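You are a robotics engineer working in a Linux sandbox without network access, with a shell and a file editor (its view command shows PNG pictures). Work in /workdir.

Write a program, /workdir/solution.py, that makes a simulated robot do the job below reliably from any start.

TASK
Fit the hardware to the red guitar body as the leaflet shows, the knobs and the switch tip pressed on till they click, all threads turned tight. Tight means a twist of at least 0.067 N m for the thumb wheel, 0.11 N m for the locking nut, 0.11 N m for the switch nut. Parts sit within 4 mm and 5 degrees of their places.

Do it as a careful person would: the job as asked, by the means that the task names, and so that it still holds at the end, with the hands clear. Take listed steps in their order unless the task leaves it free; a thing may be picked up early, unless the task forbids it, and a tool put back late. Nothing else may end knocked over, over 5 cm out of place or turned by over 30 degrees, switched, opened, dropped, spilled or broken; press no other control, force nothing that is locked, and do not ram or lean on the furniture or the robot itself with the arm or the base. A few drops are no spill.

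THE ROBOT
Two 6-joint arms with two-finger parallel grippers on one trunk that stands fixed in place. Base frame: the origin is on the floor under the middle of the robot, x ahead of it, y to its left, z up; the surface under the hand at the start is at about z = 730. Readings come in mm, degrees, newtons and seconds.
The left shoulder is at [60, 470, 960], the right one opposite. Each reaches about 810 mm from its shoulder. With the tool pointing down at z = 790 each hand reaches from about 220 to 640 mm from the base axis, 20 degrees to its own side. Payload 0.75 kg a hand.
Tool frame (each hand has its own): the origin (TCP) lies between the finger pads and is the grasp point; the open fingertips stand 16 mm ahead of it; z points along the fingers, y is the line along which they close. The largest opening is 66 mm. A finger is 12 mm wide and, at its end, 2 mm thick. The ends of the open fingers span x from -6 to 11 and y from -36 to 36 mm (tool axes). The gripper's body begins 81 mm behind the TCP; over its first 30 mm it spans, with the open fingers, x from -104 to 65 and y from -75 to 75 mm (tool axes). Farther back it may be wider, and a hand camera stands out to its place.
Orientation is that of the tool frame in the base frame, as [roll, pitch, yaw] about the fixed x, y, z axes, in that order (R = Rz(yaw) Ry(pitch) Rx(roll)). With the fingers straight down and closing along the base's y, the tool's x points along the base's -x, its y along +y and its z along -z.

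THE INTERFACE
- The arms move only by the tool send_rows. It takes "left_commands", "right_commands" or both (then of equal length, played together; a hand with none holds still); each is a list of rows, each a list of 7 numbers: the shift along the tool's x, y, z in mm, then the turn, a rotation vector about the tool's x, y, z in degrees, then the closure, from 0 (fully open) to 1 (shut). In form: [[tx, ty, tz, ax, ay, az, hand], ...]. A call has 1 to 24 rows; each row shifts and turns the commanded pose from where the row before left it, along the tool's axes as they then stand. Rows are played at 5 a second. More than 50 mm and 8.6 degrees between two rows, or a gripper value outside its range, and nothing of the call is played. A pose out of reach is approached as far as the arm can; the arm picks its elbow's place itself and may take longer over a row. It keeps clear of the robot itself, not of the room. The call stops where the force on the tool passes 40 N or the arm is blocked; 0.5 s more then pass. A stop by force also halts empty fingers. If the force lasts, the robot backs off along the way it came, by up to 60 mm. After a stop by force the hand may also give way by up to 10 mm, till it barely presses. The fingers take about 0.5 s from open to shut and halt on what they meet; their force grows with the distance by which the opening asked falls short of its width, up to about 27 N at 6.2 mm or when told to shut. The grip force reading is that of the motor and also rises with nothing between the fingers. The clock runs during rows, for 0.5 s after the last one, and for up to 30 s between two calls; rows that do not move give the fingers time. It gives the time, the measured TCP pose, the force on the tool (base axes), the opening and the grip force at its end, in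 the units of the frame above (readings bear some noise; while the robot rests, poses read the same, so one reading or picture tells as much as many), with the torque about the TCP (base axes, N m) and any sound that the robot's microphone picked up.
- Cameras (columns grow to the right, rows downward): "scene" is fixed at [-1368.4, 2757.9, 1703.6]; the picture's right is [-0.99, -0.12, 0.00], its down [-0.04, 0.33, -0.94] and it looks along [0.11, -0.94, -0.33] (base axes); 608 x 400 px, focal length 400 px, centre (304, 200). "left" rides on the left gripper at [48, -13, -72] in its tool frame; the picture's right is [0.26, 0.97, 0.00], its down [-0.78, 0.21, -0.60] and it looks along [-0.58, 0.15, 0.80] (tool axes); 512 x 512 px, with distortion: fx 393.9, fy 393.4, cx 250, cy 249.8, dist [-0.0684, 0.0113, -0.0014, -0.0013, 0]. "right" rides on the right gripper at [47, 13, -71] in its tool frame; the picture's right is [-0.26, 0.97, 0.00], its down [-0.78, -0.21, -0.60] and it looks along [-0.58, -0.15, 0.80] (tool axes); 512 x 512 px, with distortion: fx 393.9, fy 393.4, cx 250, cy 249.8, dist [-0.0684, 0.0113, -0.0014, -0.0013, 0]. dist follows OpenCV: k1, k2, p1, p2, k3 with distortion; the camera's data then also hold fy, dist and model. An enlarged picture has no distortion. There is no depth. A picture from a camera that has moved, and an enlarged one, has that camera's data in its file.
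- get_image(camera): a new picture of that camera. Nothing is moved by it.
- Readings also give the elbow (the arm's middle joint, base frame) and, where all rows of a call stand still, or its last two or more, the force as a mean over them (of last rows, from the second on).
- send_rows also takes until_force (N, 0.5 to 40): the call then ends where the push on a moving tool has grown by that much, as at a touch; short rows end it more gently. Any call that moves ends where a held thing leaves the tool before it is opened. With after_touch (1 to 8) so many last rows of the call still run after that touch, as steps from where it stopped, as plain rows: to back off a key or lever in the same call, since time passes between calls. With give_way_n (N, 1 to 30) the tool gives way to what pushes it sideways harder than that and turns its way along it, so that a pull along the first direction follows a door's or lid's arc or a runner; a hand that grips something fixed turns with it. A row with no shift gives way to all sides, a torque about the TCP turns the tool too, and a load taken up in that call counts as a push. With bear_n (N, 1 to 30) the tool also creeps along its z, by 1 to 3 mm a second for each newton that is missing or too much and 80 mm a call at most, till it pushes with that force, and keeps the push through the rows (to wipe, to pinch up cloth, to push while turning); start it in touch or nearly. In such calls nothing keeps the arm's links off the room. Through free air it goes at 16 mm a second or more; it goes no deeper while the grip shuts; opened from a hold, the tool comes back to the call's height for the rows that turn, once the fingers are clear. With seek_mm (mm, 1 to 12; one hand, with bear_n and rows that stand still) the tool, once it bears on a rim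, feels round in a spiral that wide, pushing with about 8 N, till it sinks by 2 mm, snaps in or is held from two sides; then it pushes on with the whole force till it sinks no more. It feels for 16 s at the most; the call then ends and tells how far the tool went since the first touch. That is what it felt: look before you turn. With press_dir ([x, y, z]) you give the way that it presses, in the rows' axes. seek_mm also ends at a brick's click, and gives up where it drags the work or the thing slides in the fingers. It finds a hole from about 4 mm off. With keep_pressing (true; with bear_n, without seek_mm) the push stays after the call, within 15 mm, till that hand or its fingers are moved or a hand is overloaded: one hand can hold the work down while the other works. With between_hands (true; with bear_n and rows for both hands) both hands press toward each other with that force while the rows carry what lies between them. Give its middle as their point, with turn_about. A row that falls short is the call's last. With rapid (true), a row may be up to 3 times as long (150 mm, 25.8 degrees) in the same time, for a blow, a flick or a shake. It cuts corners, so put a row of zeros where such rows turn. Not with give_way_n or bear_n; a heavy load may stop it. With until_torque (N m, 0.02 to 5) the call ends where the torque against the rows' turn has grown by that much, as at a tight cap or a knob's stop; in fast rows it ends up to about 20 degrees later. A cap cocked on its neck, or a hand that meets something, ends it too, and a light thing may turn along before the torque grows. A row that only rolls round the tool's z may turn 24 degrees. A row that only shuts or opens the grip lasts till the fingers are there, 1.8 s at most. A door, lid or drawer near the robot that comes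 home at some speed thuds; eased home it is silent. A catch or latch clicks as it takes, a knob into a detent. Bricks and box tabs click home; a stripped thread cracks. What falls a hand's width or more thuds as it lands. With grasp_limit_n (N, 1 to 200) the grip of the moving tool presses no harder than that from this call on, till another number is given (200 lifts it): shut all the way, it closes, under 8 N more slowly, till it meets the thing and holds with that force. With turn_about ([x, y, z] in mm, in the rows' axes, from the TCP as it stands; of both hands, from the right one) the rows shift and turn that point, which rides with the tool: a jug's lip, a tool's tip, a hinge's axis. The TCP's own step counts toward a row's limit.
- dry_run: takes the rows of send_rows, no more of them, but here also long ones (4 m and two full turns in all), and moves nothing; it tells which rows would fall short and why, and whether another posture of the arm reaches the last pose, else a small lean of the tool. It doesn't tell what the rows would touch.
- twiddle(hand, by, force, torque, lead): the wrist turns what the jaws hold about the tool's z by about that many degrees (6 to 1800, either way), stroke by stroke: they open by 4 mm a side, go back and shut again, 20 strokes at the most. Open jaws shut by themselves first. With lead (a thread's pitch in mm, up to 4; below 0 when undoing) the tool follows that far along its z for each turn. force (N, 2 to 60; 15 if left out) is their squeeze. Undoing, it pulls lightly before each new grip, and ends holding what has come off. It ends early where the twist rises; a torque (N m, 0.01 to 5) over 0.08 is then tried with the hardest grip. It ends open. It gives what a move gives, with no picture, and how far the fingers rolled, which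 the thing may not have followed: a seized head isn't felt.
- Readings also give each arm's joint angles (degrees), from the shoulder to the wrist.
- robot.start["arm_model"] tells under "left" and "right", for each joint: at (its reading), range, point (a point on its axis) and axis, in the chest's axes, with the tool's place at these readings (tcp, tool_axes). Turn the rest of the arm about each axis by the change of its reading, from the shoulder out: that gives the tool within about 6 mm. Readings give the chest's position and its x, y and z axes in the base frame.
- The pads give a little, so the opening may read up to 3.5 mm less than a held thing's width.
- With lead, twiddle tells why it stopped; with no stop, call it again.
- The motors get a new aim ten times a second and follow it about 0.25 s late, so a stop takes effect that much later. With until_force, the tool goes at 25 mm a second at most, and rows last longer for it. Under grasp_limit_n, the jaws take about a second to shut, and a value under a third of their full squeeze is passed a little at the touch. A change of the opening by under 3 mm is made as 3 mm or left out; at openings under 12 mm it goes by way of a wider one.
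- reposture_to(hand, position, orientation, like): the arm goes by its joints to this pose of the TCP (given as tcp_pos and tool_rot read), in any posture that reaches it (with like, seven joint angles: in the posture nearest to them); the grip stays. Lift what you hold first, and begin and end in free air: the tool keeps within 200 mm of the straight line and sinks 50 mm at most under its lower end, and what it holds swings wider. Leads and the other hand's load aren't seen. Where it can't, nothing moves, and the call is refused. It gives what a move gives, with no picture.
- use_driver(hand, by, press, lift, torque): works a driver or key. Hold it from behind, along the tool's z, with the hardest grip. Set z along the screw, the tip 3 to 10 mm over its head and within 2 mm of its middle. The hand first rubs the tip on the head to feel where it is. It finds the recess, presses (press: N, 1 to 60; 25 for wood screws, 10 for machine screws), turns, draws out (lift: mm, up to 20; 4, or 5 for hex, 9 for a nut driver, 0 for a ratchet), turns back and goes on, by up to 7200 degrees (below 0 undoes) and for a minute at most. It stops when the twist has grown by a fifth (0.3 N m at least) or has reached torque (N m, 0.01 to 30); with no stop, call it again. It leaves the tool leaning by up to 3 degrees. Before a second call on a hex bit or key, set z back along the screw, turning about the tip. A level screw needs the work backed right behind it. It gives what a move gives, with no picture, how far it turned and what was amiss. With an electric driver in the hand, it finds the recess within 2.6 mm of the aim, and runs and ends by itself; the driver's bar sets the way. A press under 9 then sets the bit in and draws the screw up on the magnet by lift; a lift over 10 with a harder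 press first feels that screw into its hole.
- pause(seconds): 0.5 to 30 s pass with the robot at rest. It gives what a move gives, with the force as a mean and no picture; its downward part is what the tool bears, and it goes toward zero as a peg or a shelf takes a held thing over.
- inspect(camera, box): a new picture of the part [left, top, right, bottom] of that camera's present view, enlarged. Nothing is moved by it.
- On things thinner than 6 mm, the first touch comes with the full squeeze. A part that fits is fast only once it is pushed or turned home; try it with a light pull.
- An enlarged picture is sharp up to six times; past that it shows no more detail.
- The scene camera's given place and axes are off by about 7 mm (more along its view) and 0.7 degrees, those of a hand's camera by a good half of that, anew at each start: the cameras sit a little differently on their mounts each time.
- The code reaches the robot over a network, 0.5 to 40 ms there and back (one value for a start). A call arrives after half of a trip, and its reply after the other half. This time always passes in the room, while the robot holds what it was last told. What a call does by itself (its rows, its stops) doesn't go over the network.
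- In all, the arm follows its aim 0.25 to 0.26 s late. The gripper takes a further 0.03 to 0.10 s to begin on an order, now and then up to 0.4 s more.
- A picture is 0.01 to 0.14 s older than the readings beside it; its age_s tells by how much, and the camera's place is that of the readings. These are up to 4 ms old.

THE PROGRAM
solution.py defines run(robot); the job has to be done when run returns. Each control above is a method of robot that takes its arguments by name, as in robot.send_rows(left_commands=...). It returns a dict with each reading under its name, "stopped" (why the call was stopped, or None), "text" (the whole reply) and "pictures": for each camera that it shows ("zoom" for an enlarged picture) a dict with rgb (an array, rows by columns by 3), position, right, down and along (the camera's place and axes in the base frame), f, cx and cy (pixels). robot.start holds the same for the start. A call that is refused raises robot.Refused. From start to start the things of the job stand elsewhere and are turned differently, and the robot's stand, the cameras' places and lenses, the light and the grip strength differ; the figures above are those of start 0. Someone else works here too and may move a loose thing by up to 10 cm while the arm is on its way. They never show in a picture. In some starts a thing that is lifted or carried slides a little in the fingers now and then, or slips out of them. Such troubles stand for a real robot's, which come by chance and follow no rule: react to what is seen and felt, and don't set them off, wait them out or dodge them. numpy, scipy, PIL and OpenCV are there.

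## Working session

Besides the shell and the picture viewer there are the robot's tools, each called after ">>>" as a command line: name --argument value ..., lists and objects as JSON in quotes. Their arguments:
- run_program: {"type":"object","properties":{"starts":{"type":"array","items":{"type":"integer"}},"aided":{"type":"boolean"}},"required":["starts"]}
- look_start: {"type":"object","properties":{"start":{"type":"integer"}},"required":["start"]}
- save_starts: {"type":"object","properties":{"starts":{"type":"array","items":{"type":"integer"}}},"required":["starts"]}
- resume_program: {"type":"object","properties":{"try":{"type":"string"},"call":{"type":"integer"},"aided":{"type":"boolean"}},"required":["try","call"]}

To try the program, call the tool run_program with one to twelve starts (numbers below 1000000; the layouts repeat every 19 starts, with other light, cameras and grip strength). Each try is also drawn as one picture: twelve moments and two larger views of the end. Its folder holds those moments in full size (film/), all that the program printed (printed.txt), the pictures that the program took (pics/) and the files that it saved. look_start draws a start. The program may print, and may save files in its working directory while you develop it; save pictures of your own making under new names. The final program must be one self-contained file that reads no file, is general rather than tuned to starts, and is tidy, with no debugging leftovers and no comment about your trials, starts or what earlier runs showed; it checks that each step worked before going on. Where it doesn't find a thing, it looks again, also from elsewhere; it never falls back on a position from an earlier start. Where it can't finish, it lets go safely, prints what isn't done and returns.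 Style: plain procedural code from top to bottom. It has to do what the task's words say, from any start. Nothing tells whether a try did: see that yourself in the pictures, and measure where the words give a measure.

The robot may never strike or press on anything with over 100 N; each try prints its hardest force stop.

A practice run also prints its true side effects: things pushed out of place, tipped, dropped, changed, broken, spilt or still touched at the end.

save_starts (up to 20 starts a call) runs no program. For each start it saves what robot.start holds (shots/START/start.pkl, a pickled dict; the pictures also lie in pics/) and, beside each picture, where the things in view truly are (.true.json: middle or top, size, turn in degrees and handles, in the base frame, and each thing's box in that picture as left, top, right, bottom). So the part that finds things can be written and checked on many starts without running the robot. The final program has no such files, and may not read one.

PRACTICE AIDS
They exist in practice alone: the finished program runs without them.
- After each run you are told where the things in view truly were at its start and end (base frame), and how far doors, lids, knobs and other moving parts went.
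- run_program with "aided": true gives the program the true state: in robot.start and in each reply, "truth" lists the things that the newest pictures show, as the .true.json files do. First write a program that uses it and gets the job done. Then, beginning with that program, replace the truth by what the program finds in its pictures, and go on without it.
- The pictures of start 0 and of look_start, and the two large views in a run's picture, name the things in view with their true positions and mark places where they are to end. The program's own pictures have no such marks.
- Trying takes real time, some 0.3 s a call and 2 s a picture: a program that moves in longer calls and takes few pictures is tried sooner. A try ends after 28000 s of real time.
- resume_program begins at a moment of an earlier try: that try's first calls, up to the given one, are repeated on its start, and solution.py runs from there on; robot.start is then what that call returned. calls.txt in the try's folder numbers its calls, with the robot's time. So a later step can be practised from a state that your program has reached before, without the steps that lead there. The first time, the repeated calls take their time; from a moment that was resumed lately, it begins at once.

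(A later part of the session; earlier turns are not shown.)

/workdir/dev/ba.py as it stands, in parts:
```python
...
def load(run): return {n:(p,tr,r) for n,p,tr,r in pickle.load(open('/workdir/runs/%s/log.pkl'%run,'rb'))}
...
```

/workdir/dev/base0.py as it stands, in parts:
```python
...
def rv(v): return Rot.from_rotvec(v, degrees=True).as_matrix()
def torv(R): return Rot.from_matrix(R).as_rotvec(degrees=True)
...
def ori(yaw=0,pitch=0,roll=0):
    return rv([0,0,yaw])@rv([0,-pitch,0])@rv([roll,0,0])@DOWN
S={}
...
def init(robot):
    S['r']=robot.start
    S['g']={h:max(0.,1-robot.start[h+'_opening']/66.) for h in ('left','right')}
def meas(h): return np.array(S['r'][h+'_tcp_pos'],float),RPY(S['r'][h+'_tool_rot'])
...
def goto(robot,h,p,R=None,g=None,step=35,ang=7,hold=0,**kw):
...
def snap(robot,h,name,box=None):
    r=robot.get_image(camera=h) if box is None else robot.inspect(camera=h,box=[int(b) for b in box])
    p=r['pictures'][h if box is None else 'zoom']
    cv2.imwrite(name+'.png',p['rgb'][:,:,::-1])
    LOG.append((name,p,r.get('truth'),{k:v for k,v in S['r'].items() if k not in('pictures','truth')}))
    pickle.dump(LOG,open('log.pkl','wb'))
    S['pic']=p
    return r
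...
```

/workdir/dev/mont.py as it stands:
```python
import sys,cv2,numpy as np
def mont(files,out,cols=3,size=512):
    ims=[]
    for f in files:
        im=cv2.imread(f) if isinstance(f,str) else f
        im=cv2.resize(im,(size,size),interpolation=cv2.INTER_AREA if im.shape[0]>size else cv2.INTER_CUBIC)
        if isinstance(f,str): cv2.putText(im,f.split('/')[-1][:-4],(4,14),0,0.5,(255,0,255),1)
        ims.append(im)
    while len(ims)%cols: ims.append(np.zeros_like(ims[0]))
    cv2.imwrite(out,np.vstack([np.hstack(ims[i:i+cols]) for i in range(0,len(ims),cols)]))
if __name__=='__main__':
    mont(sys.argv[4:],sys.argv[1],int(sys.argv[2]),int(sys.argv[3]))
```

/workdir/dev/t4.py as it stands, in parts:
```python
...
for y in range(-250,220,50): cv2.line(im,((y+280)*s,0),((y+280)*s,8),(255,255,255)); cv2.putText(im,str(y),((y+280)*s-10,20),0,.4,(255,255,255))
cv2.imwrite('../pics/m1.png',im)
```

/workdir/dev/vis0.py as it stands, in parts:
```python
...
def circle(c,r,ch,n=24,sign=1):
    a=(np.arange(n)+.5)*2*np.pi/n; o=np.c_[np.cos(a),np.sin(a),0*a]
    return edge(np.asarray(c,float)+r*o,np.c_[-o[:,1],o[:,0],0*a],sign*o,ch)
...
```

View /workdir/pics/m1.png

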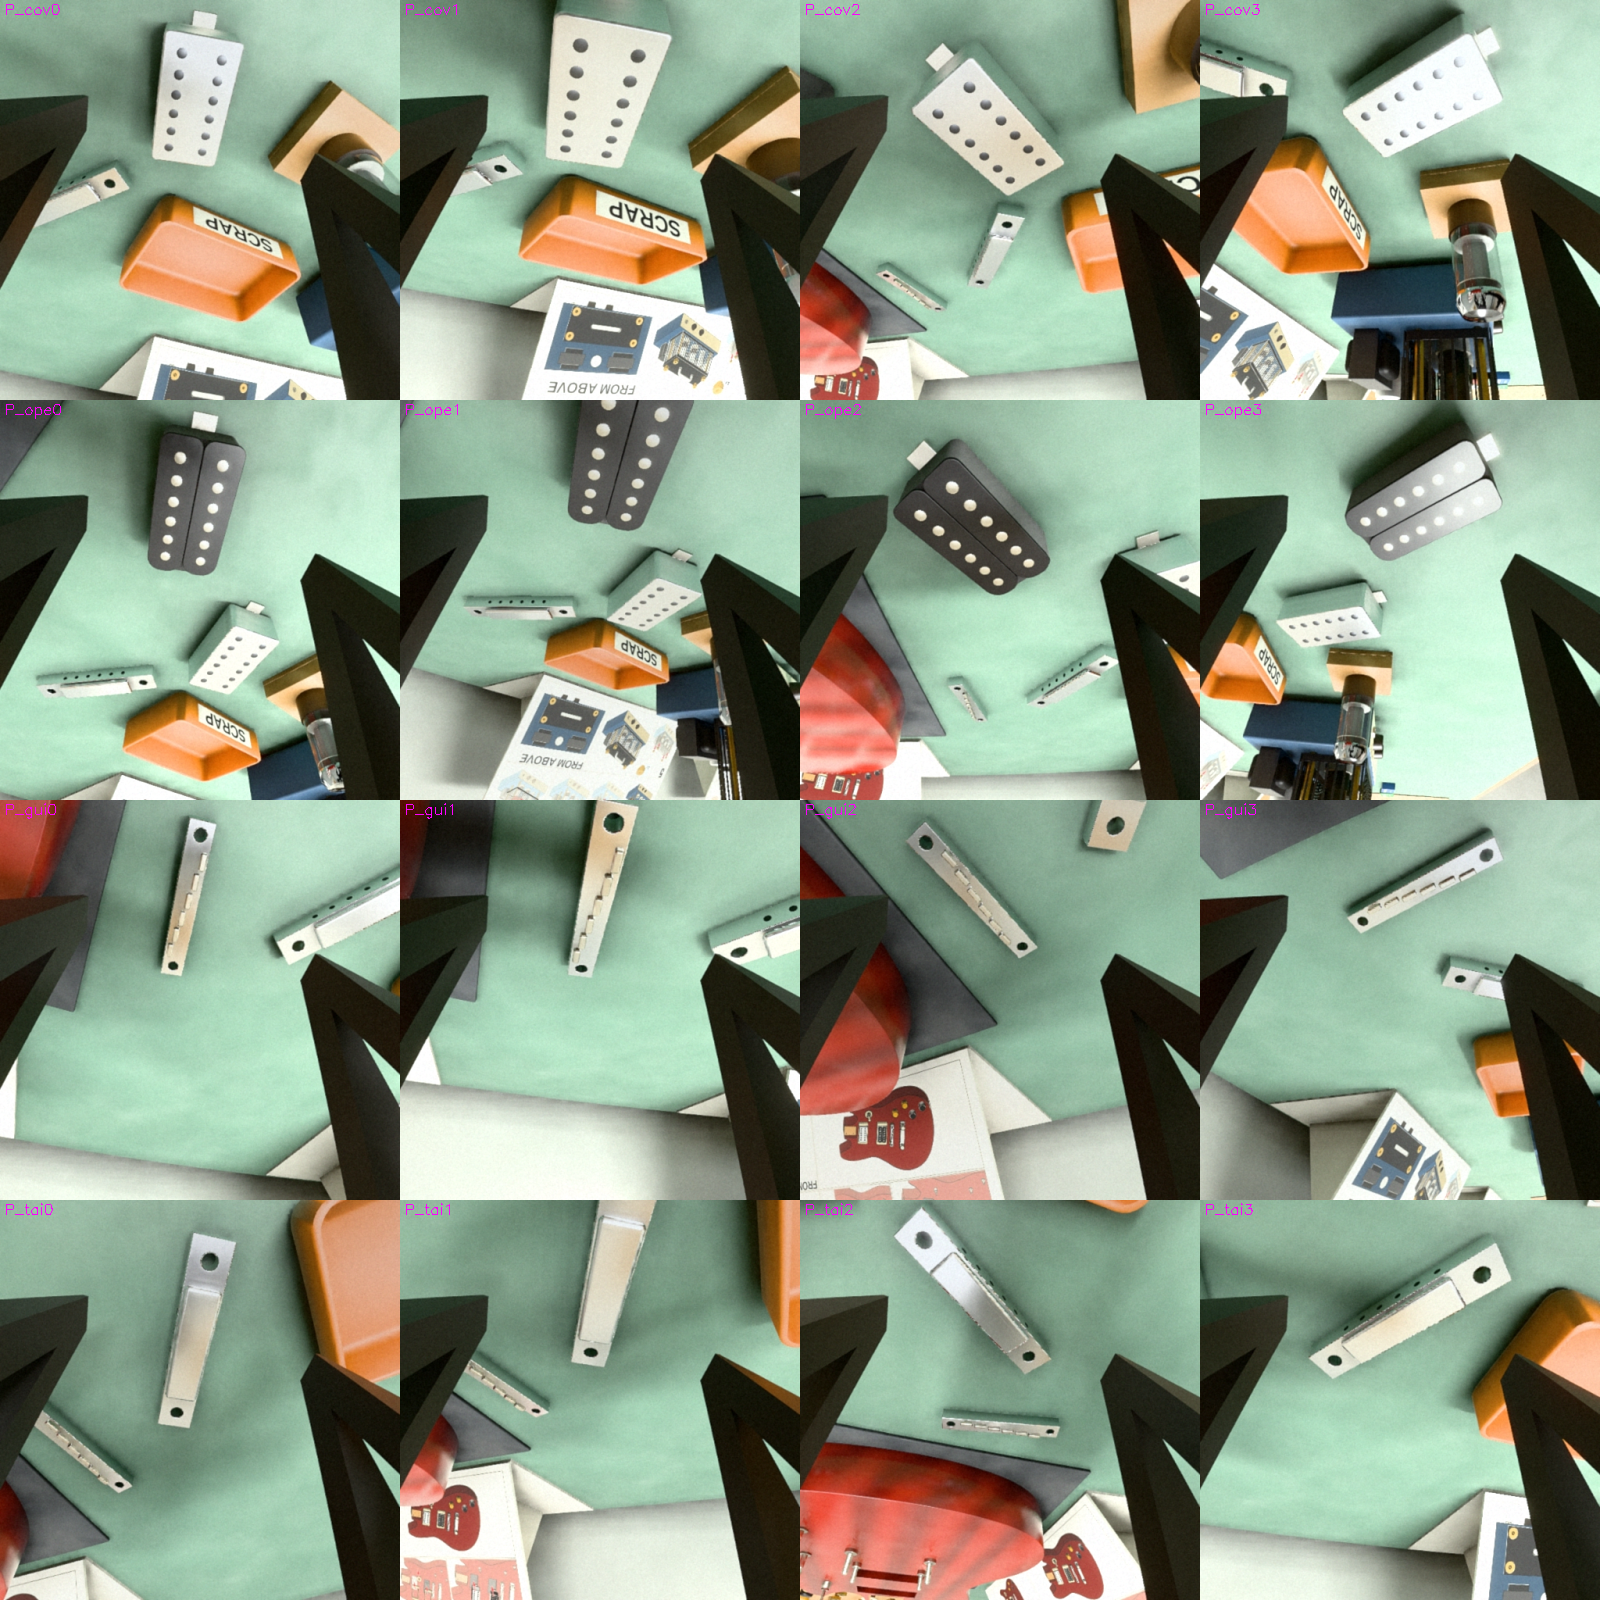

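View /workdir/pics/m2.png

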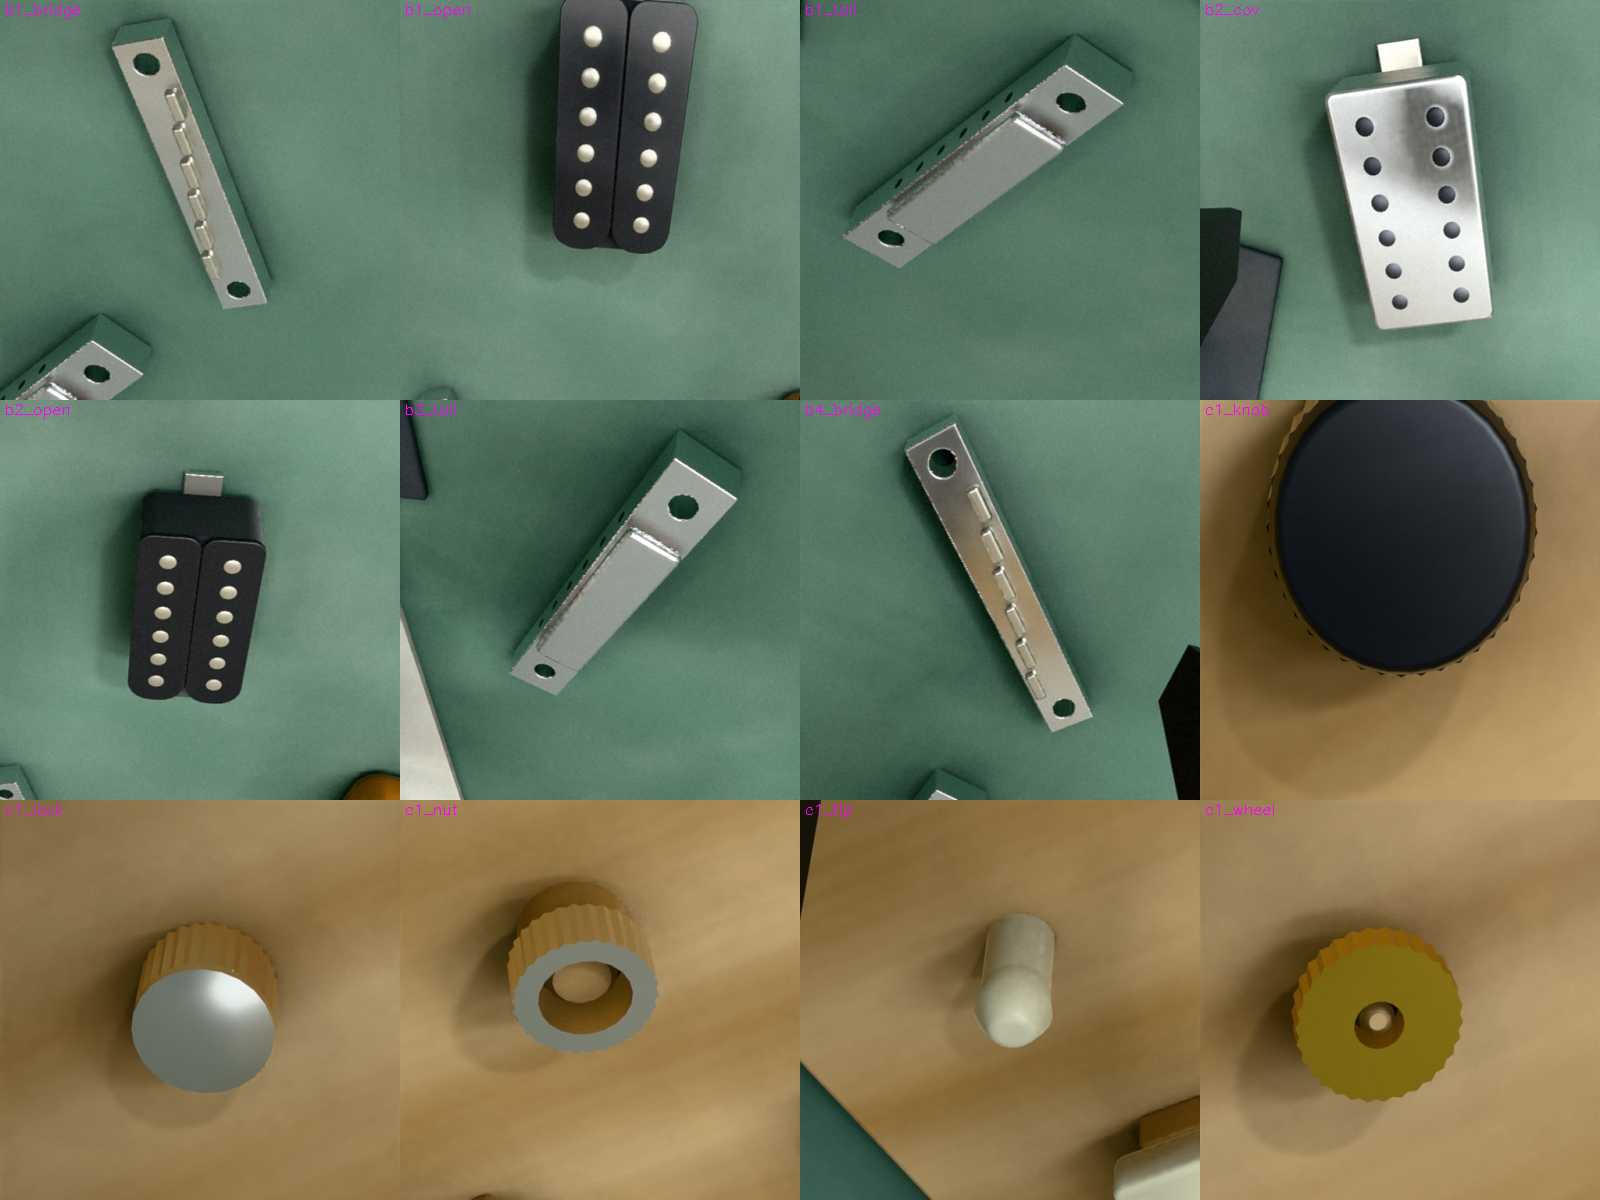

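```bash
cd /workdir; cat dev/base0.py > solution.py; cat >> solution.py <<'E'
def T(R,t):
    M=np.eye(4);M[:3,:3]=R;M[:3,3]=t;return M
def fk(m,q):
    M=np.eye(4);J=[]
    for a,p,q0,qi in zip(m['axis'],m['point'],m['at'],q):
        a=np.array(a,float);p=np.array(p,float)
        if not a.any(): continue
        a/=np.linalg.norm(a); J.append((M[:3,:3]@a,M[:3,:3]@p+M[:3,3]))
        R=rv(a*(qi-q0)); M=M@T(R,p-R@p)
    M=M@T(np.array(m['tool_axes']).T,m['tcp'])
    return M,np.array([np.r_[np.cross(a,M[:3,3]-p)*np.pi/180,a] for a,p in J]).T
def run(robot):
    init(robot); h='right'; m=robot.start['arm_model'][h]
    goto(robot,'left',[280,350,980],ori(0,0)); C=[*meas(h)]
    out=[]
    def send(pts,tag):
        rs=[]
        for p,R in pts:
            rs.append([*map(float,C[1].T@(p-C[0])),*map(float,torv(C[1].T@R)),0.7]); C[0],C[1]=np.array(p,float),R
        S['r']=r=robot.send_rows(right_commands=rs)
        p,R=meas(h); e=np.r_[C[0]-p,torv(C[1]@R.T)]
        J=fk(m,r[h+'_joint angles'])[1]
        out.append((tag,r['time_s'],C[0].copy(),C[1].copy(),p,R,J,r[h+'_joint angles'],r[h+'_wrist_force'],r[h+'_moment']))
        return J
    def line(p,R,step,hold=0):
        p=np.array(p,float); w=torv(C[1].T@R); n=int(max(1,np.ceil(np.linalg.norm(p-C[0])/step),np.ceil(np.linalg.norm(w)/7)))
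        return [(C[0]+(p-C[0])*i/n,C[1]@rv(w*i/n)) for i in range(1,n+1)]+[(p,R)]*hold
    R=ori(30,0); P=np.array([330,20,850.])
    send(line(P+[0,0,50],R,45),'far')
    J=send(line(P,R,10,3),'down')
    for j,(st,n) in enumerate(((.04,22),(.15,24),(.12,24),(.05,8),(.08,22),(.08,14))):
        for s in (1,-1):
            for i in range(n):
                v=J[:,j]*st*s
                J=send([(C[0]+v[:3],rv(v[3:])@C[1])],'j%d%+d'%(j,s))
            for i in range(2): send([(C[0],C[1])]*5,'j%dw'%j)
    pickle.dump(out,open('out.pkl','wb'))
    print(S['r']['text'])
    p=robot.get_image(camera=h)['pictures'][h]; print({k:v for k,v in p.items() if k!='rgb'})
E
```

```text
(no output)
```

>>> run_program --starts '[3]' --aided true

```text
start 3: the program ran to its end; ended at 210 s after 256 calls; force stops 0; side effects: none; picture: runs/011_start3/film.png
truly, at the start (base frame, mm): open-coil pickup middle [412.0, 274.0, 742.0], turned -54.0 degrees; pickup ring middle [602.0, -418.0, 749.0], turned -107.0 degrees; covered pickup middle [470.0, 378.0, 742.0], turned -70.0 degrees; pickup ring middle [574.0, -514.0, 749.0], turned -107.0 degrees; guitar bridge middle [620.0, 243.0, 736.0], turned -80.0 degrees; tailpiece middle [582.0, 336.0, 737.0], turned -125.0 degrees; switch washer middle [522.0, -373.0, 748.0], turned -107.0 degrees; thumb wheel middle [468.0, -342.0, 749.0], turned -107.0 degrees; locking nut middle [436.0, -450.0, 746.0], turned -107.0 degrees; thumb wheel middle [452.0, -396.0, 749.0], turned -107.0 degrees; locking nut middle [420.0, -504.0, 746.0], turned -107.0 degrees; volume knob middle [411.0, -325.0, 747.0], turned -107.0 degrees; volume knob middle [379.0, -433.0, 747.0], turned -107.0 degrees; tone knob middle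 [395.0, -379.0, 747.0], turned -107.0 degrees; tone knob middle [363.0, -486.0, 747.0], turned -107.0 degrees; switch nut middle [502.0, -440.0, 751.0], turned -107.0 degrees
truly, at the end (base frame, mm): open-coil pickup middle [412.0, 274.0, 742.0], turned -54.0 degrees; covered pickup middle [470.0, 378.0, 742.0], turned -70.0 degrees; guitar bridge middle [620.0, 243.0, 736.0], turned -80.0 degrees; tailpiece middle [582.0, 336.0, 737.0], turned -125.0 degrees; guitar body middle [557.0, -30.0, 770.0], turned -90.0 degrees; valve middle [453.0, 475.0, 779.0], turned -90.0 degrees; valve holder middle [453.0, 475.0, 739.0], turned -90.0 degrees; burnt valve middle [486.0, 644.0, 833.0], turned -90.0 degrees; scrap tray middle [583.0, 460.0, 746.0], turned -90.0 degrees; valve cage middle [486.0, 690.0, 855.0], turned -90.0 degrees; valve middle [486.0, 702.0, 833.0], turned -90.0 degrees
goto [280. 350. 980.] err [-1.4 -0.9 -2. ] [-0.8  0.4  0.1] left p [278.6, 349.1, 978.0] [-179.2, -0.4, -179.9] F [5.6, -2.4, 1.6] M [0.12, 0.2, 0.0] o 66.1 0.1 stop None t 3.0 {}
time_s: 209.6
left_tcp_pos: [277.2, 350.4, 978.0]
left_tool_rot: [-179.0, 0.0, -179.9]
left_wrist_force: [0.6, -0.9, -0.7]
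left_mean force: [0.22, 0.17, -0.14]
left_moment: [0.02, 0.01, -0.07]
left_opening: 66.1
left_finger_force: 0.0
left_joint angles: [28.2, -19.0, 0.0, 125.5, 1.0, 73.0, 27.9]
left_elbow: [24.0, 489.9, 1263.0]
right_tcp_pos: [331.3, 17.9, 843.1]
right_tool_rot: [-178.9, -0.8, -150.1]
right_wrist_force: [0.1, -0.9, 0.5]
right_mean force: [-0.48, -0.81, -0.26]
right_moment: [0.01, 0.0, 0.03]
right_opening: 20.3
right_finger_force: 0.0
right_joint angles: [61.1, 50.5, 0.0, 51.5, -0.5, 79.3, 31.2]
right_elbow: [190.0, -234.1, 1105.0]
right joints allow a turn about the tool's z of: [140.0, -200.0]
chest position: [0.1, -0.1, 960.1]
chest axes: [[1.0, 0.0, 0.0], [0.0, 1.0, 0.0], [0.0, 0.0, 1.0]]
{'position': array([283.1,   6.6, 915.3]), 'right': array([-0.26,  0.97, -0.02]), 'down': array([0.78, 0.22, 0.59]), 'along': array([ 0.57,  0.14, -0.81]), 'f': 393.9, 'cx': 250.0, 'cy': 249.8, 'fy': 393.4, 'dist': array([-0.07,  0.01, -0.  , -0.  ,  0.  ]), 'model': 'radial', 'age_s': 0.104}
```

```bash
cd /workdir/dev; cat > t5.py <<'E'
from vis0 import *
o=pickle.load(open('../runs/011_start3/out.pkl','rb'))
qc=np.zeros(6);Q=[]
for a,b in zip(o[1:],o[2:]):
    J=(a[6]+b[6])/2
    qc=qc+np.linalg.solve(J,np.r_[b[2]-a[2],torv(b[3]@a[3].T)])
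    lag=np.linalg.solve(b[6],np.r_[b[2]-b[4],torv(b[3]@b[5].T)])
    Q.append(np.r_[qc,qc-lag,lag])
Q=np.array(Q)
im=np.full((1080,1500,3),255,np.uint8)
for j in range(6):
    lo,hi=Q[:,[j,6+j]].min(),Q[:,[j,6+j]].max()
    for k,c in ((j,(0,0,255)),(6+j,(255,0,0))):
        for i in range(len(Q)): cv2.circle(im,(20+int(i*5.8),int(j*180+170-(Q[i,k]-lo)/(hi-lo)*160)),2,c,-1)
    cv2.putText(im,'%.2f'%(hi-lo),(5,j*180+20),0,.5,(0,0,0))
cv2.imwrite('../pics/m1.png',im)
print(Q[:48,6]); print(Q[:48,12])
E
python3 t5.py
```

```text
[0.1  0.09 0.05 0.08 0.09 0.11 0.13 0.15 0.19 0.15 0.17 0.17 0.17 0.24 0.25 0.28 0.35 0.34 0.41 0.52 0.52 0.52 0.53 0.54 0.55 0.56 0.53 0.53 0.53 0.55 0.55 0.54 0.54 0.54 0.53 0.55 0.46 0.45 0.45
 0.33 0.32 0.32 0.24 0.23 0.24 0.14 0.14 0.11]
[-0.06 -0.01  0.07  0.08  0.11  0.13  0.15  0.17  0.17  0.25  0.27  0.31  0.35  0.32  0.35  0.36  0.33  0.38  0.35  0.28  0.32  0.36  0.35  0.34  0.29  0.24  0.23  0.19  0.15  0.09  0.05  0.02 -0.02
 -0.06 -0.09 -0.15 -0.1  -0.13 -0.17 -0.09 -0.12 -0.16 -0.12 -0.15 -0.2  -0.14 -0.14 -0.11]
```

View /workdir/pics/m1.png

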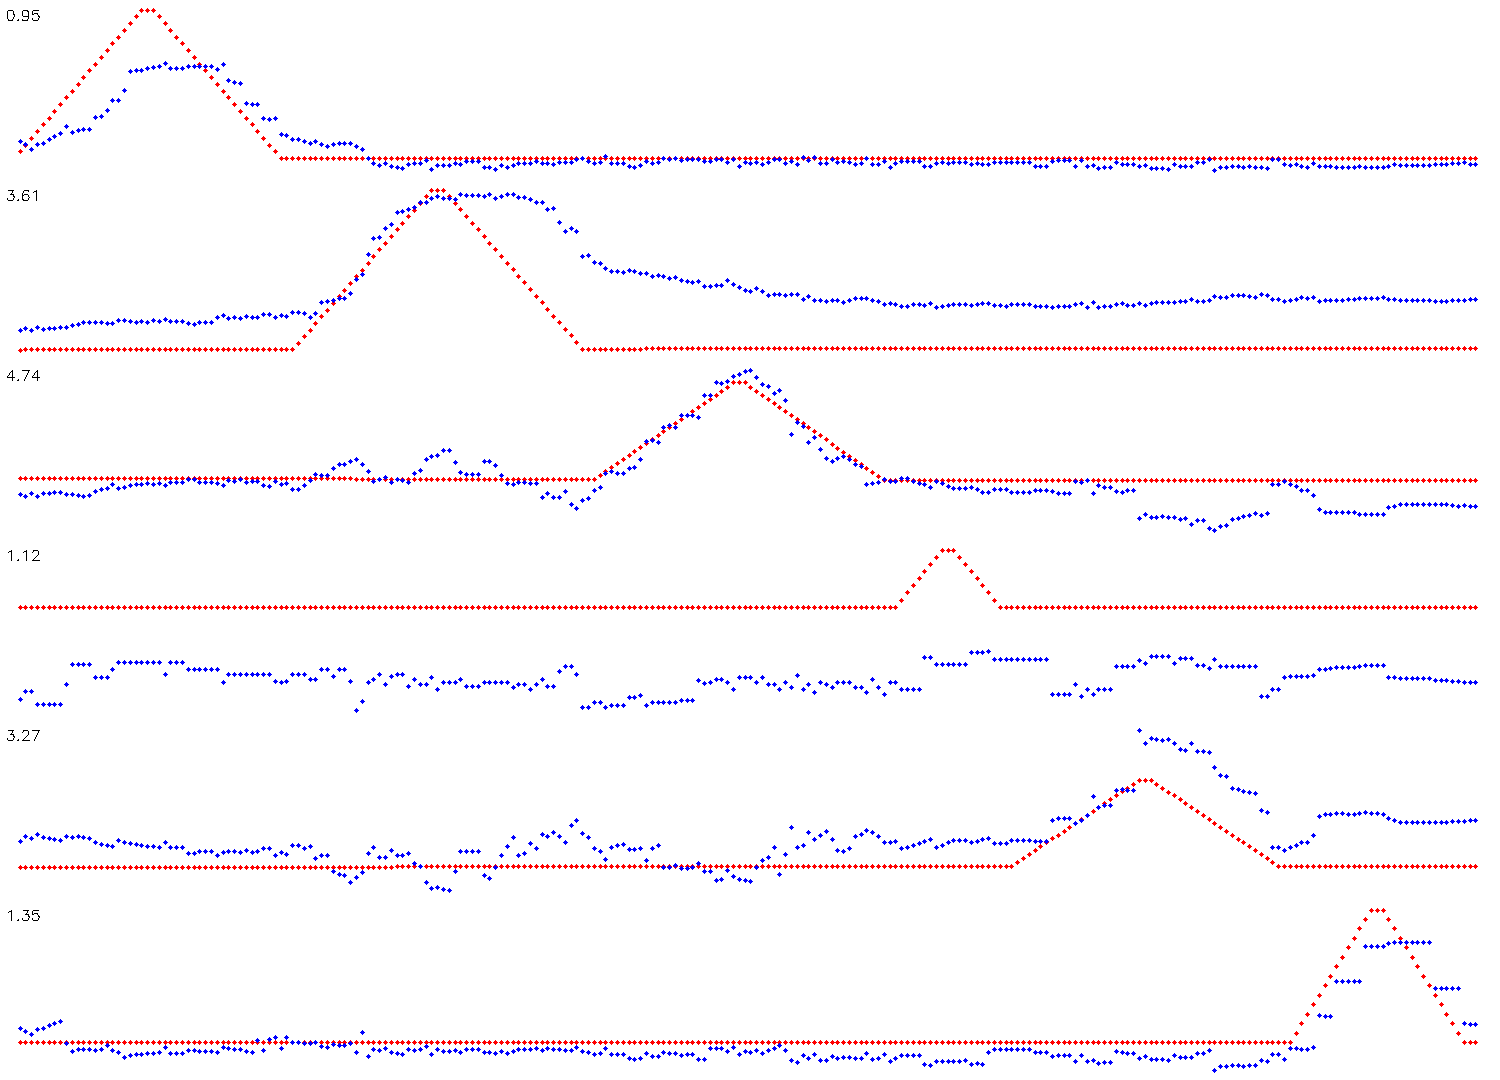

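```bash
cd /workdir/dev; cat > t6.py <<'E'
from vis0 import *
import json,glob
from scipy.interpolate import splprep,splev
# hand-digitised mosaic pixels (col,row)
px=[(913,400),(912,350),(906,290),(896,240),(880,195),(850,150),(810,114),(760,92),(710,84),(660,88),(610,102),(560,128),(510,155),(465,174),(425,179),(380,174),(330,160),(280,146),(230,141),(180,148),(143,164),(126,188),(135,208),(170,224),(205,246),(226,280),(216,310),(180,325),(130,331),
(130,466),(160,478),(176,510),(160,532),(120,562),(80,592),(64,617),(78,642),(120,659),(180,665),(240,660),(300,646),(360,627),(410,618),(460,624),(510,646),(560,674),(610,698),(660,710),(710,712),(760,704),(810,683),(850,648),(880,600),(897,555),(907,505),(912,450)]
O=np.array([(r/2-200,c/2-280) for c,r in px]); np.save('outline0.npy',O)
V=O; x,y=V.T; x1,y1=np.roll(x,-1),np.roll(y,-1); cr=x*y1-x1*y; print('area',cr.sum()/2,'centroid',((x+x1)*cr).sum()/3/cr.sum(),((y+y1)*cr).sum()/3/cr.sum())
def R2(a): a=np.radians(a); return np.array([[np.cos(a),-np.sin(a)],[np.sin(a),np.cos(a)]])
B=[];LP=[]
for s in range(19):
    th={}
    for f in glob.glob(f'../shots/{s}/pics/*.true.json'):
        for t in json.load(open(f))['things']: th.setdefault(t['name'],t)
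    t=th['switch nut']; c=np.array(t['centre'][:2])+np.array([[110,150],[110,-150],[-110,-150],[-110,150]])@R2(t['yaw']).T; B.append(c)
    print(s,t['centre'][:2],t['yaw'],'corners',c[2].round(),c[3].round(),[(th[n]['centre'][:2],th[n]['yaw']+90) for n in ('open-coil pickup','covered pickup','guitar bridge','tailpiece') if n in th])
TH=np.array([[37,0],[-37,0],[41,46],[-41,46],[-81,-110],[0,-44],[0,-136],[-92,12],[-128,52],[-84,88],[-116,126]])
for th in (0,20,30,40,50,60,75):
    o=O@R2(th).T; x0=185-o[:,0].min(); y0=-255-o[:,1].min()
    d=np.linalg.norm(TH@R2(th).T+[x0-60,y0+470],axis=1)
    print(th,round(x0),round(y0),'ymax',round(y0+o[:,1].max()),d.round())
E
python3 t6.py
```

```text
area 99456.5 centroid 2.225113910771711 -14.049328307685604
0 [492.0, -438.0] -79.0 corners [ 324. -359.] [ 618. -301.] [([470.0, 300.0], 14.0), ([360.0, 238.0], 26.0), ([630.0, 283.0], 30.0), ([742.0, 251.0], -28.0)]
1 [524.0, -426.0] -75.0 corners [ 351. -359.] [ 640. -281.] [([457.0, 289.0], 14.0), ([340.0, 271.0], -24.0), ([652.0, 321.0], -26.0)]
2 [599.0, -424.0] -104.0 corners [ 480. -281.] [ 771. -354.] [([387.0, 272.0], 24.0), ([426.0, 352.0], 10.0), ([701.0, 261.0], 24.0), ([684.0, 344.0], -5.0)]
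3 [502.0, -440.0] -107.0 corners [ 391. -291.] [ 678. -379.] [([412.0, 274.0], 36.0), ([470.0, 378.0], 20.0), ([620.0, 243.0], 10.0), ([582.0, 336.0], -35.0)]
4 [518.0, -441.0] -114.0 corners [ 426. -279.] [ 700. -402.] [([418.0, 263.0], 15.0), ([460.0, 329.0], 3.0), ([719.0, 266.0], 19.0), ([606.0, 302.0], -8.0)]
5 [509.0, -397.0] -95.0 corners [ 369. -274.] [ 668. -300.] [([412.0, 260.0], 1.0), ([499.0, 361.0], 2.0), ([676.0, 246.0], -4.0), ([705.0, 339.0], -25.0)]
6 [551.0, -438.0] -84.0 corners [ 390. -344.] [ 689. -313.] [([498.0, 245.0], 11.0), ([496.0, 328.0], -8.0), ([676.0, 243.0], 20.0), ([690.0, 343.0], -33.0)]
7 [561.0, -428.0] -81.0 corners [ 396. -343.] [ 692. -296.] [([415.0, 256.0], 15.0), ([390.0, 346.0], 31.0), ([522.0, 258.0], 24.0), ([715.0, 299.0], -11.0)]
8 [567.0, -428.0] -99.0 corners [ 436. -296.] [ 732. -343.] [([498.0, 273.0], -3.0), ([597.0, 335.0], 6.0)]
9 [500.0, -440.0] -82.0 corners [ 336. -352.] [ 633. -310.] [([501.0, 291.0], 13.0), ([378.0, 318.0], -6.0), ([596.0, 237.0], -4.0), ([581.0, 348.0], 1.0)]
10 [479.0, -407.0] -98.0 corners [ 346. -277.] [ 643. -319.] [([502.0, 289.0], 1.0), ([469.0, 348.0], 2.0), ([617.0, 255.0], 6.0)]
11 [521.0, -437.0] -108.0 corners [ 412. -286.] [ 698. -379.] [([475.0, 265.0], 6.0), ([420.0, 343.0], -33.0), ([600.0, 264.0], 11.0), ([539.0, 341.0], 3.0)]
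12 [495.0, -420.0] -80.0 corners [ 328. -338.] [ 624. -286.] [([476.0, 263.0], 2.0), ([500.0, 342.0], 21.0), ([655.0, 254.0], -3.0), ([701.0, 319.0], -30.0)]
13 [534.0, -432.0] -81.0 corners [ 369. -347.] [ 665. -300.] [([466.0, 252.0], -6.0), ([408.0, 334.0], -13.0), ([655.0, 259.0], 10.0), ([574.0, 332.0], -28.0)]
14 [578.0, -397.0] -87.0 corners [ 422. -295.] [ 722. -279.] [([506.0, 263.0], -1.0), ([475.0, 334.0], -17.0), ([642.0, 250.0], 2.0), ([641.0, 298.0], 9.0)]
15 [600.0, -414.0] -82.0 corners [ 436. -326.] [ 733. -284.] [([396.0, 250.0], 19.0), ([474.0, 344.0], 4.0), ([634.0, 345.0], 33.0)]
16 [443.0, -422.0] -107.0 corners [ 332. -273.] [ 619. -361.] [([381.0, 250.0], -7.0), ([374.0, 339.0], 0.0), ([728.0, 233.0], 1.0)]
17 [508.0, -435.0] -110.0 corners [ 405. -280.] [ 687. -383.] [([374.0, 248.0], -8.0), ([445.0, 360.0], 20.0), ([527.0, 254.0], -5.0), ([738.0, 315.0], -21.0)]Traceback (most recent call last):
  File "/workdir/dev/t6.py", line 15, in <module>
    t=th['switch nut']; c=np.array(t['centre'][:2])+np.array([[110,150],[110,-150],[-110,-150],[-110,150]])@R2(t['yaw']).T; B.append(c)
      ~~^^^^^^^^^^^^^^
KeyError: 'switch nut'
```

```bash
cd /workdir/dev; sed -i 's/for s in range(19):/for s in range(0):/' t6.py; python3 t6.py
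```

```text
area 99456.5 centroid 2.225113910771711 -14.049328307685604
0 343 -7 ymax 170 [563. 524. 603. 564. 407. 506. 432. 512. 538. 586. 612.]
20 364 -15 ymax 170 [578. 518. 608. 545. 419. 522. 480. 484. 489. 545. 555.]
30 371 -14 ymax 174 [586. 519. 609. 538. 436. 535. 508. 477. 471. 527. 528.]
40 375 -19 ymax 171 [586. 514. 602. 525. 451. 540. 531. 465. 447. 503. 494.]
50 376 -31 ymax 158 [578. 505. 587. 506. 464. 540. 548. 451. 422. 474. 455.]
60 375 -49 ymax 136 [563. 489. 564. 482. 474. 533. 559. 433. 395. 439. 411.]
75 368 -84 ymax 89 [528. 460. 516. 438. 482. 513. 562. 405. 356. 384. 344.]
```

```bash
cd /workdir; cat dev/base0.py > solution.py; cat >> solution.py <<'E'
def T(R,t):
    M=np.eye(4);M[:3,:3]=R;M[:3,3]=t;return M
def run(robot):
    init(robot); H=('left','right'); C={h:T(meas(h)[1],meas(h)[0]) for h in H}
    def both(tg,n,tag,g=1.,**kw):
        rs={h:[] for h in H}
        for h in H:
            A=C[h].copy(); w=torv(A[:3,:3].T@tg[h][:3,:3])
            for i in range(1,n+1):
                B=T(A[:3,:3]@rv(w*i/n),A[:3,3]+(tg[h][:3,3]-A[:3,3])*i/n); D=np.linalg.inv(C[h])@B
                rs[h].append([*map(float,D[:3,3]),*map(float,torv(D[:3,:3])),g]); C[h]=B
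        S['r']=r=robot.send_rows(left_commands=rs['left'],right_commands=rs['right'],**kw)
        print(tag,r['stopped'],[k for k in r if 'reach' in k],*[(h[0],(meas(h)[0]-C[h][:3,3]).round(0).tolist(),r[h+'_wrist_force']) for h in H])
    def G(s): 
        return T(rv([0,0,75*s]),np.array([557,-165,778])*(1-s)+np.array([571,-129,778])*s)@T(np.eye(3),[0,170,0])
    def poses(s,dl,dr,up):
        g=G(s)
        return {'left':T(ori(-90+75*s,0),(g@[0,177+8-dl,16-28+up,1])[:3]),
                'right':T(rv([0,0,30])@ori(0,15),(g@[0,-168-12+dr,16-13+up,1])[:3])}
    both(poses(0,-15,-10,90),20,'over')
    both(poses(0,-15,-10,0),8,'down')
    snap(robot,'left','l0');snap(robot,'right','r0')
    both(poses(0,25,20,0),8,'squeeze')
    snap(robot,'left','l1');snap(robot,'right','r1')
    for s in np.arange(1,9)/8:
        both(poses(s,25,20,0),6,'s%.2f'%s)
        if s*8%2==0: snap(robot,'left','l%d'%(s*4+1));snap(robot,'right','r%d'%(s*4+1))
    both(poses(1,-10,-10,0),6,'free')
    both(poses(1,-10,-10,150),8,'up')
    snap(robot,'left','l6');snap(robot,'right','r6')
E
```

```text
(no output)
```

>>> run_program --starts '[3]' --aided true

```text
start 3: the program ran to its end; ended at 27 s after 27 calls; force stops 0; side effects: none; picture: runs/012_start3/film.png
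truly, at the start (base frame, mm): open-coil pickup middle [412.0, 274.0, 742.0], turned -54.0 degrees; pickup ring middle [602.0, -418.0, 749.0], turned -107.0 degrees; covered pickup middle [470.0, 378.0, 742.0], turned -70.0 degrees; pickup ring middle [574.0, -514.0, 749.0], turned -107.0 degrees; guitar bridge middle [620.0, 243.0, 736.0], turned -80.0 degrees; tailpiece middle [582.0, 336.0, 737.0], turned -125.0 degrees; switch washer middle [522.0, -373.0, 748.0], turned -107.0 degrees; thumb wheel middle [468.0, -342.0, 749.0], turned -107.0 degrees; locking nut middle [436.0, -450.0, 746.0], turned -107.0 degrees; thumb wheel middle [452.0, -396.0, 749.0], turned -107.0 degrees; locking nut middle [420.0, -504.0, 746.0], turned -107.0 degrees; volume knob middle [411.0, -325.0, 747.0], turned -107.0 degrees; volume knob middle [379.0, -433.0, 747.0], turned -107.0 degrees; tone knob middle [395.0, -379.0, 747.0], turned -107.0 degrees; tone knob middle [363.0, -486.0, 747.0], turned -107.0 degrees; switch nut middle [502.0, -440.0, 751.0], turned -107.0 degrees
truly, at the end (base frame, mm): open-coil pickup middle [412.0, 274.0, 742.0], turned -54.0 degrees; covered pickup middle [470.0, 378.0, 742.0], turned -70.0 degrees; guitar body middle [571.0, -18.0, 770.0], turned -85.0 degrees; leaflet middle [833.0, -44.0, 863.0], turned -89.0 degrees; parts board middle [502.0, -440.0, 740.0], turned -107.0 degrees
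over None [] ('l', [-3.0, -0.0, 1.0], [-11.1, 6.5, -0.5]) ('r', [-1.0, -4.0, -2.0], [-8.7, -5.8, -1.0])
down None [] ('l', [0.0, -3.0, 6.0], [1.3, -0.9, 2.6]) ('r', [2.0, -1.0, 3.0], [1.0, 1.6, 3.2])
squeeze None [] ('l', [10.0, 30.0, 2.0], [-21.1, 20.2, 8.8]) ('r', [9.0, -15.0, 2.0], [-7.7, -6.9, 5.0])
s0.12 None [] ('l', [19.0, 32.0, -5.0], [13.6, -1.6, -1.4]) ('r', [9.0, -19.0, 2.0], [-14.4, -12.2, 11.0])
s0.25 None [] ('l', [20.0, 31.0, -4.0], [9.3, 4.2, 0.3]) ('r', [9.0, -23.0, 2.0], [-19.9, -17.2, 12.9])
s0.38 None [] ('l', [14.0, 23.0, -5.0], [7.9, 5.2, 1.7]) ('r', [10.0, -27.0, 2.0], [-21.3, -19.5, 14.3])
s0.50 None [] ('l', [-2.0, 2.0, -7.0], [6.8, -6.7, -3.7]) ('r', [11.0, -29.0, 2.0], [-22.6, -20.2, 14.3])
s0.62 None [] ('l', [-4.0, 5.0, -7.0], [-1.4, 1.7, -3.3]) ('r', [13.0, -32.0, 2.0], [-21.6, -20.8, 15.1])
s0.75 None [] ('l', [1.0, 1.0, 5.0], [-3.8, 7.6, 1.5]) ('r', [14.0, -34.0, 2.0], [-22.2, -20.3, 14.9])
s0.88 None [] ('l', [1.0, 2.0, 5.0], [-4.0, 9.0, 1.9]) ('r', [15.0, -36.0, 2.0], [-21.8, -21.2, 14.4])
s1.00 None [] ('l', [2.0, 1.0, 4.0], [-3.8, 11.2, 1.0]) ('r', [17.0, -37.0, 2.0], [-21.7, -20.4, 14.2])
free None [] ('l', [15.0, 6.0, -5.0], [8.9, -13.1, -2.1]) ('r', [8.0, -21.0, 2.0], [-20.0, -15.9, 13.1])
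up None [] ('l', [-1.0, 3.0, -12.0], [0.9, -0.9, -4.7]) ('r', [0.0, -2.0, -9.0], [-7.0, -4.5, -3.2])
```

```bash
cd /workdir; python3 dev/mont.py pics/m1.png 4 380 runs/012_start3/{l0,l1,l2,l3,r0,r1,r2,r6}.png
```

```text
(no output)
```

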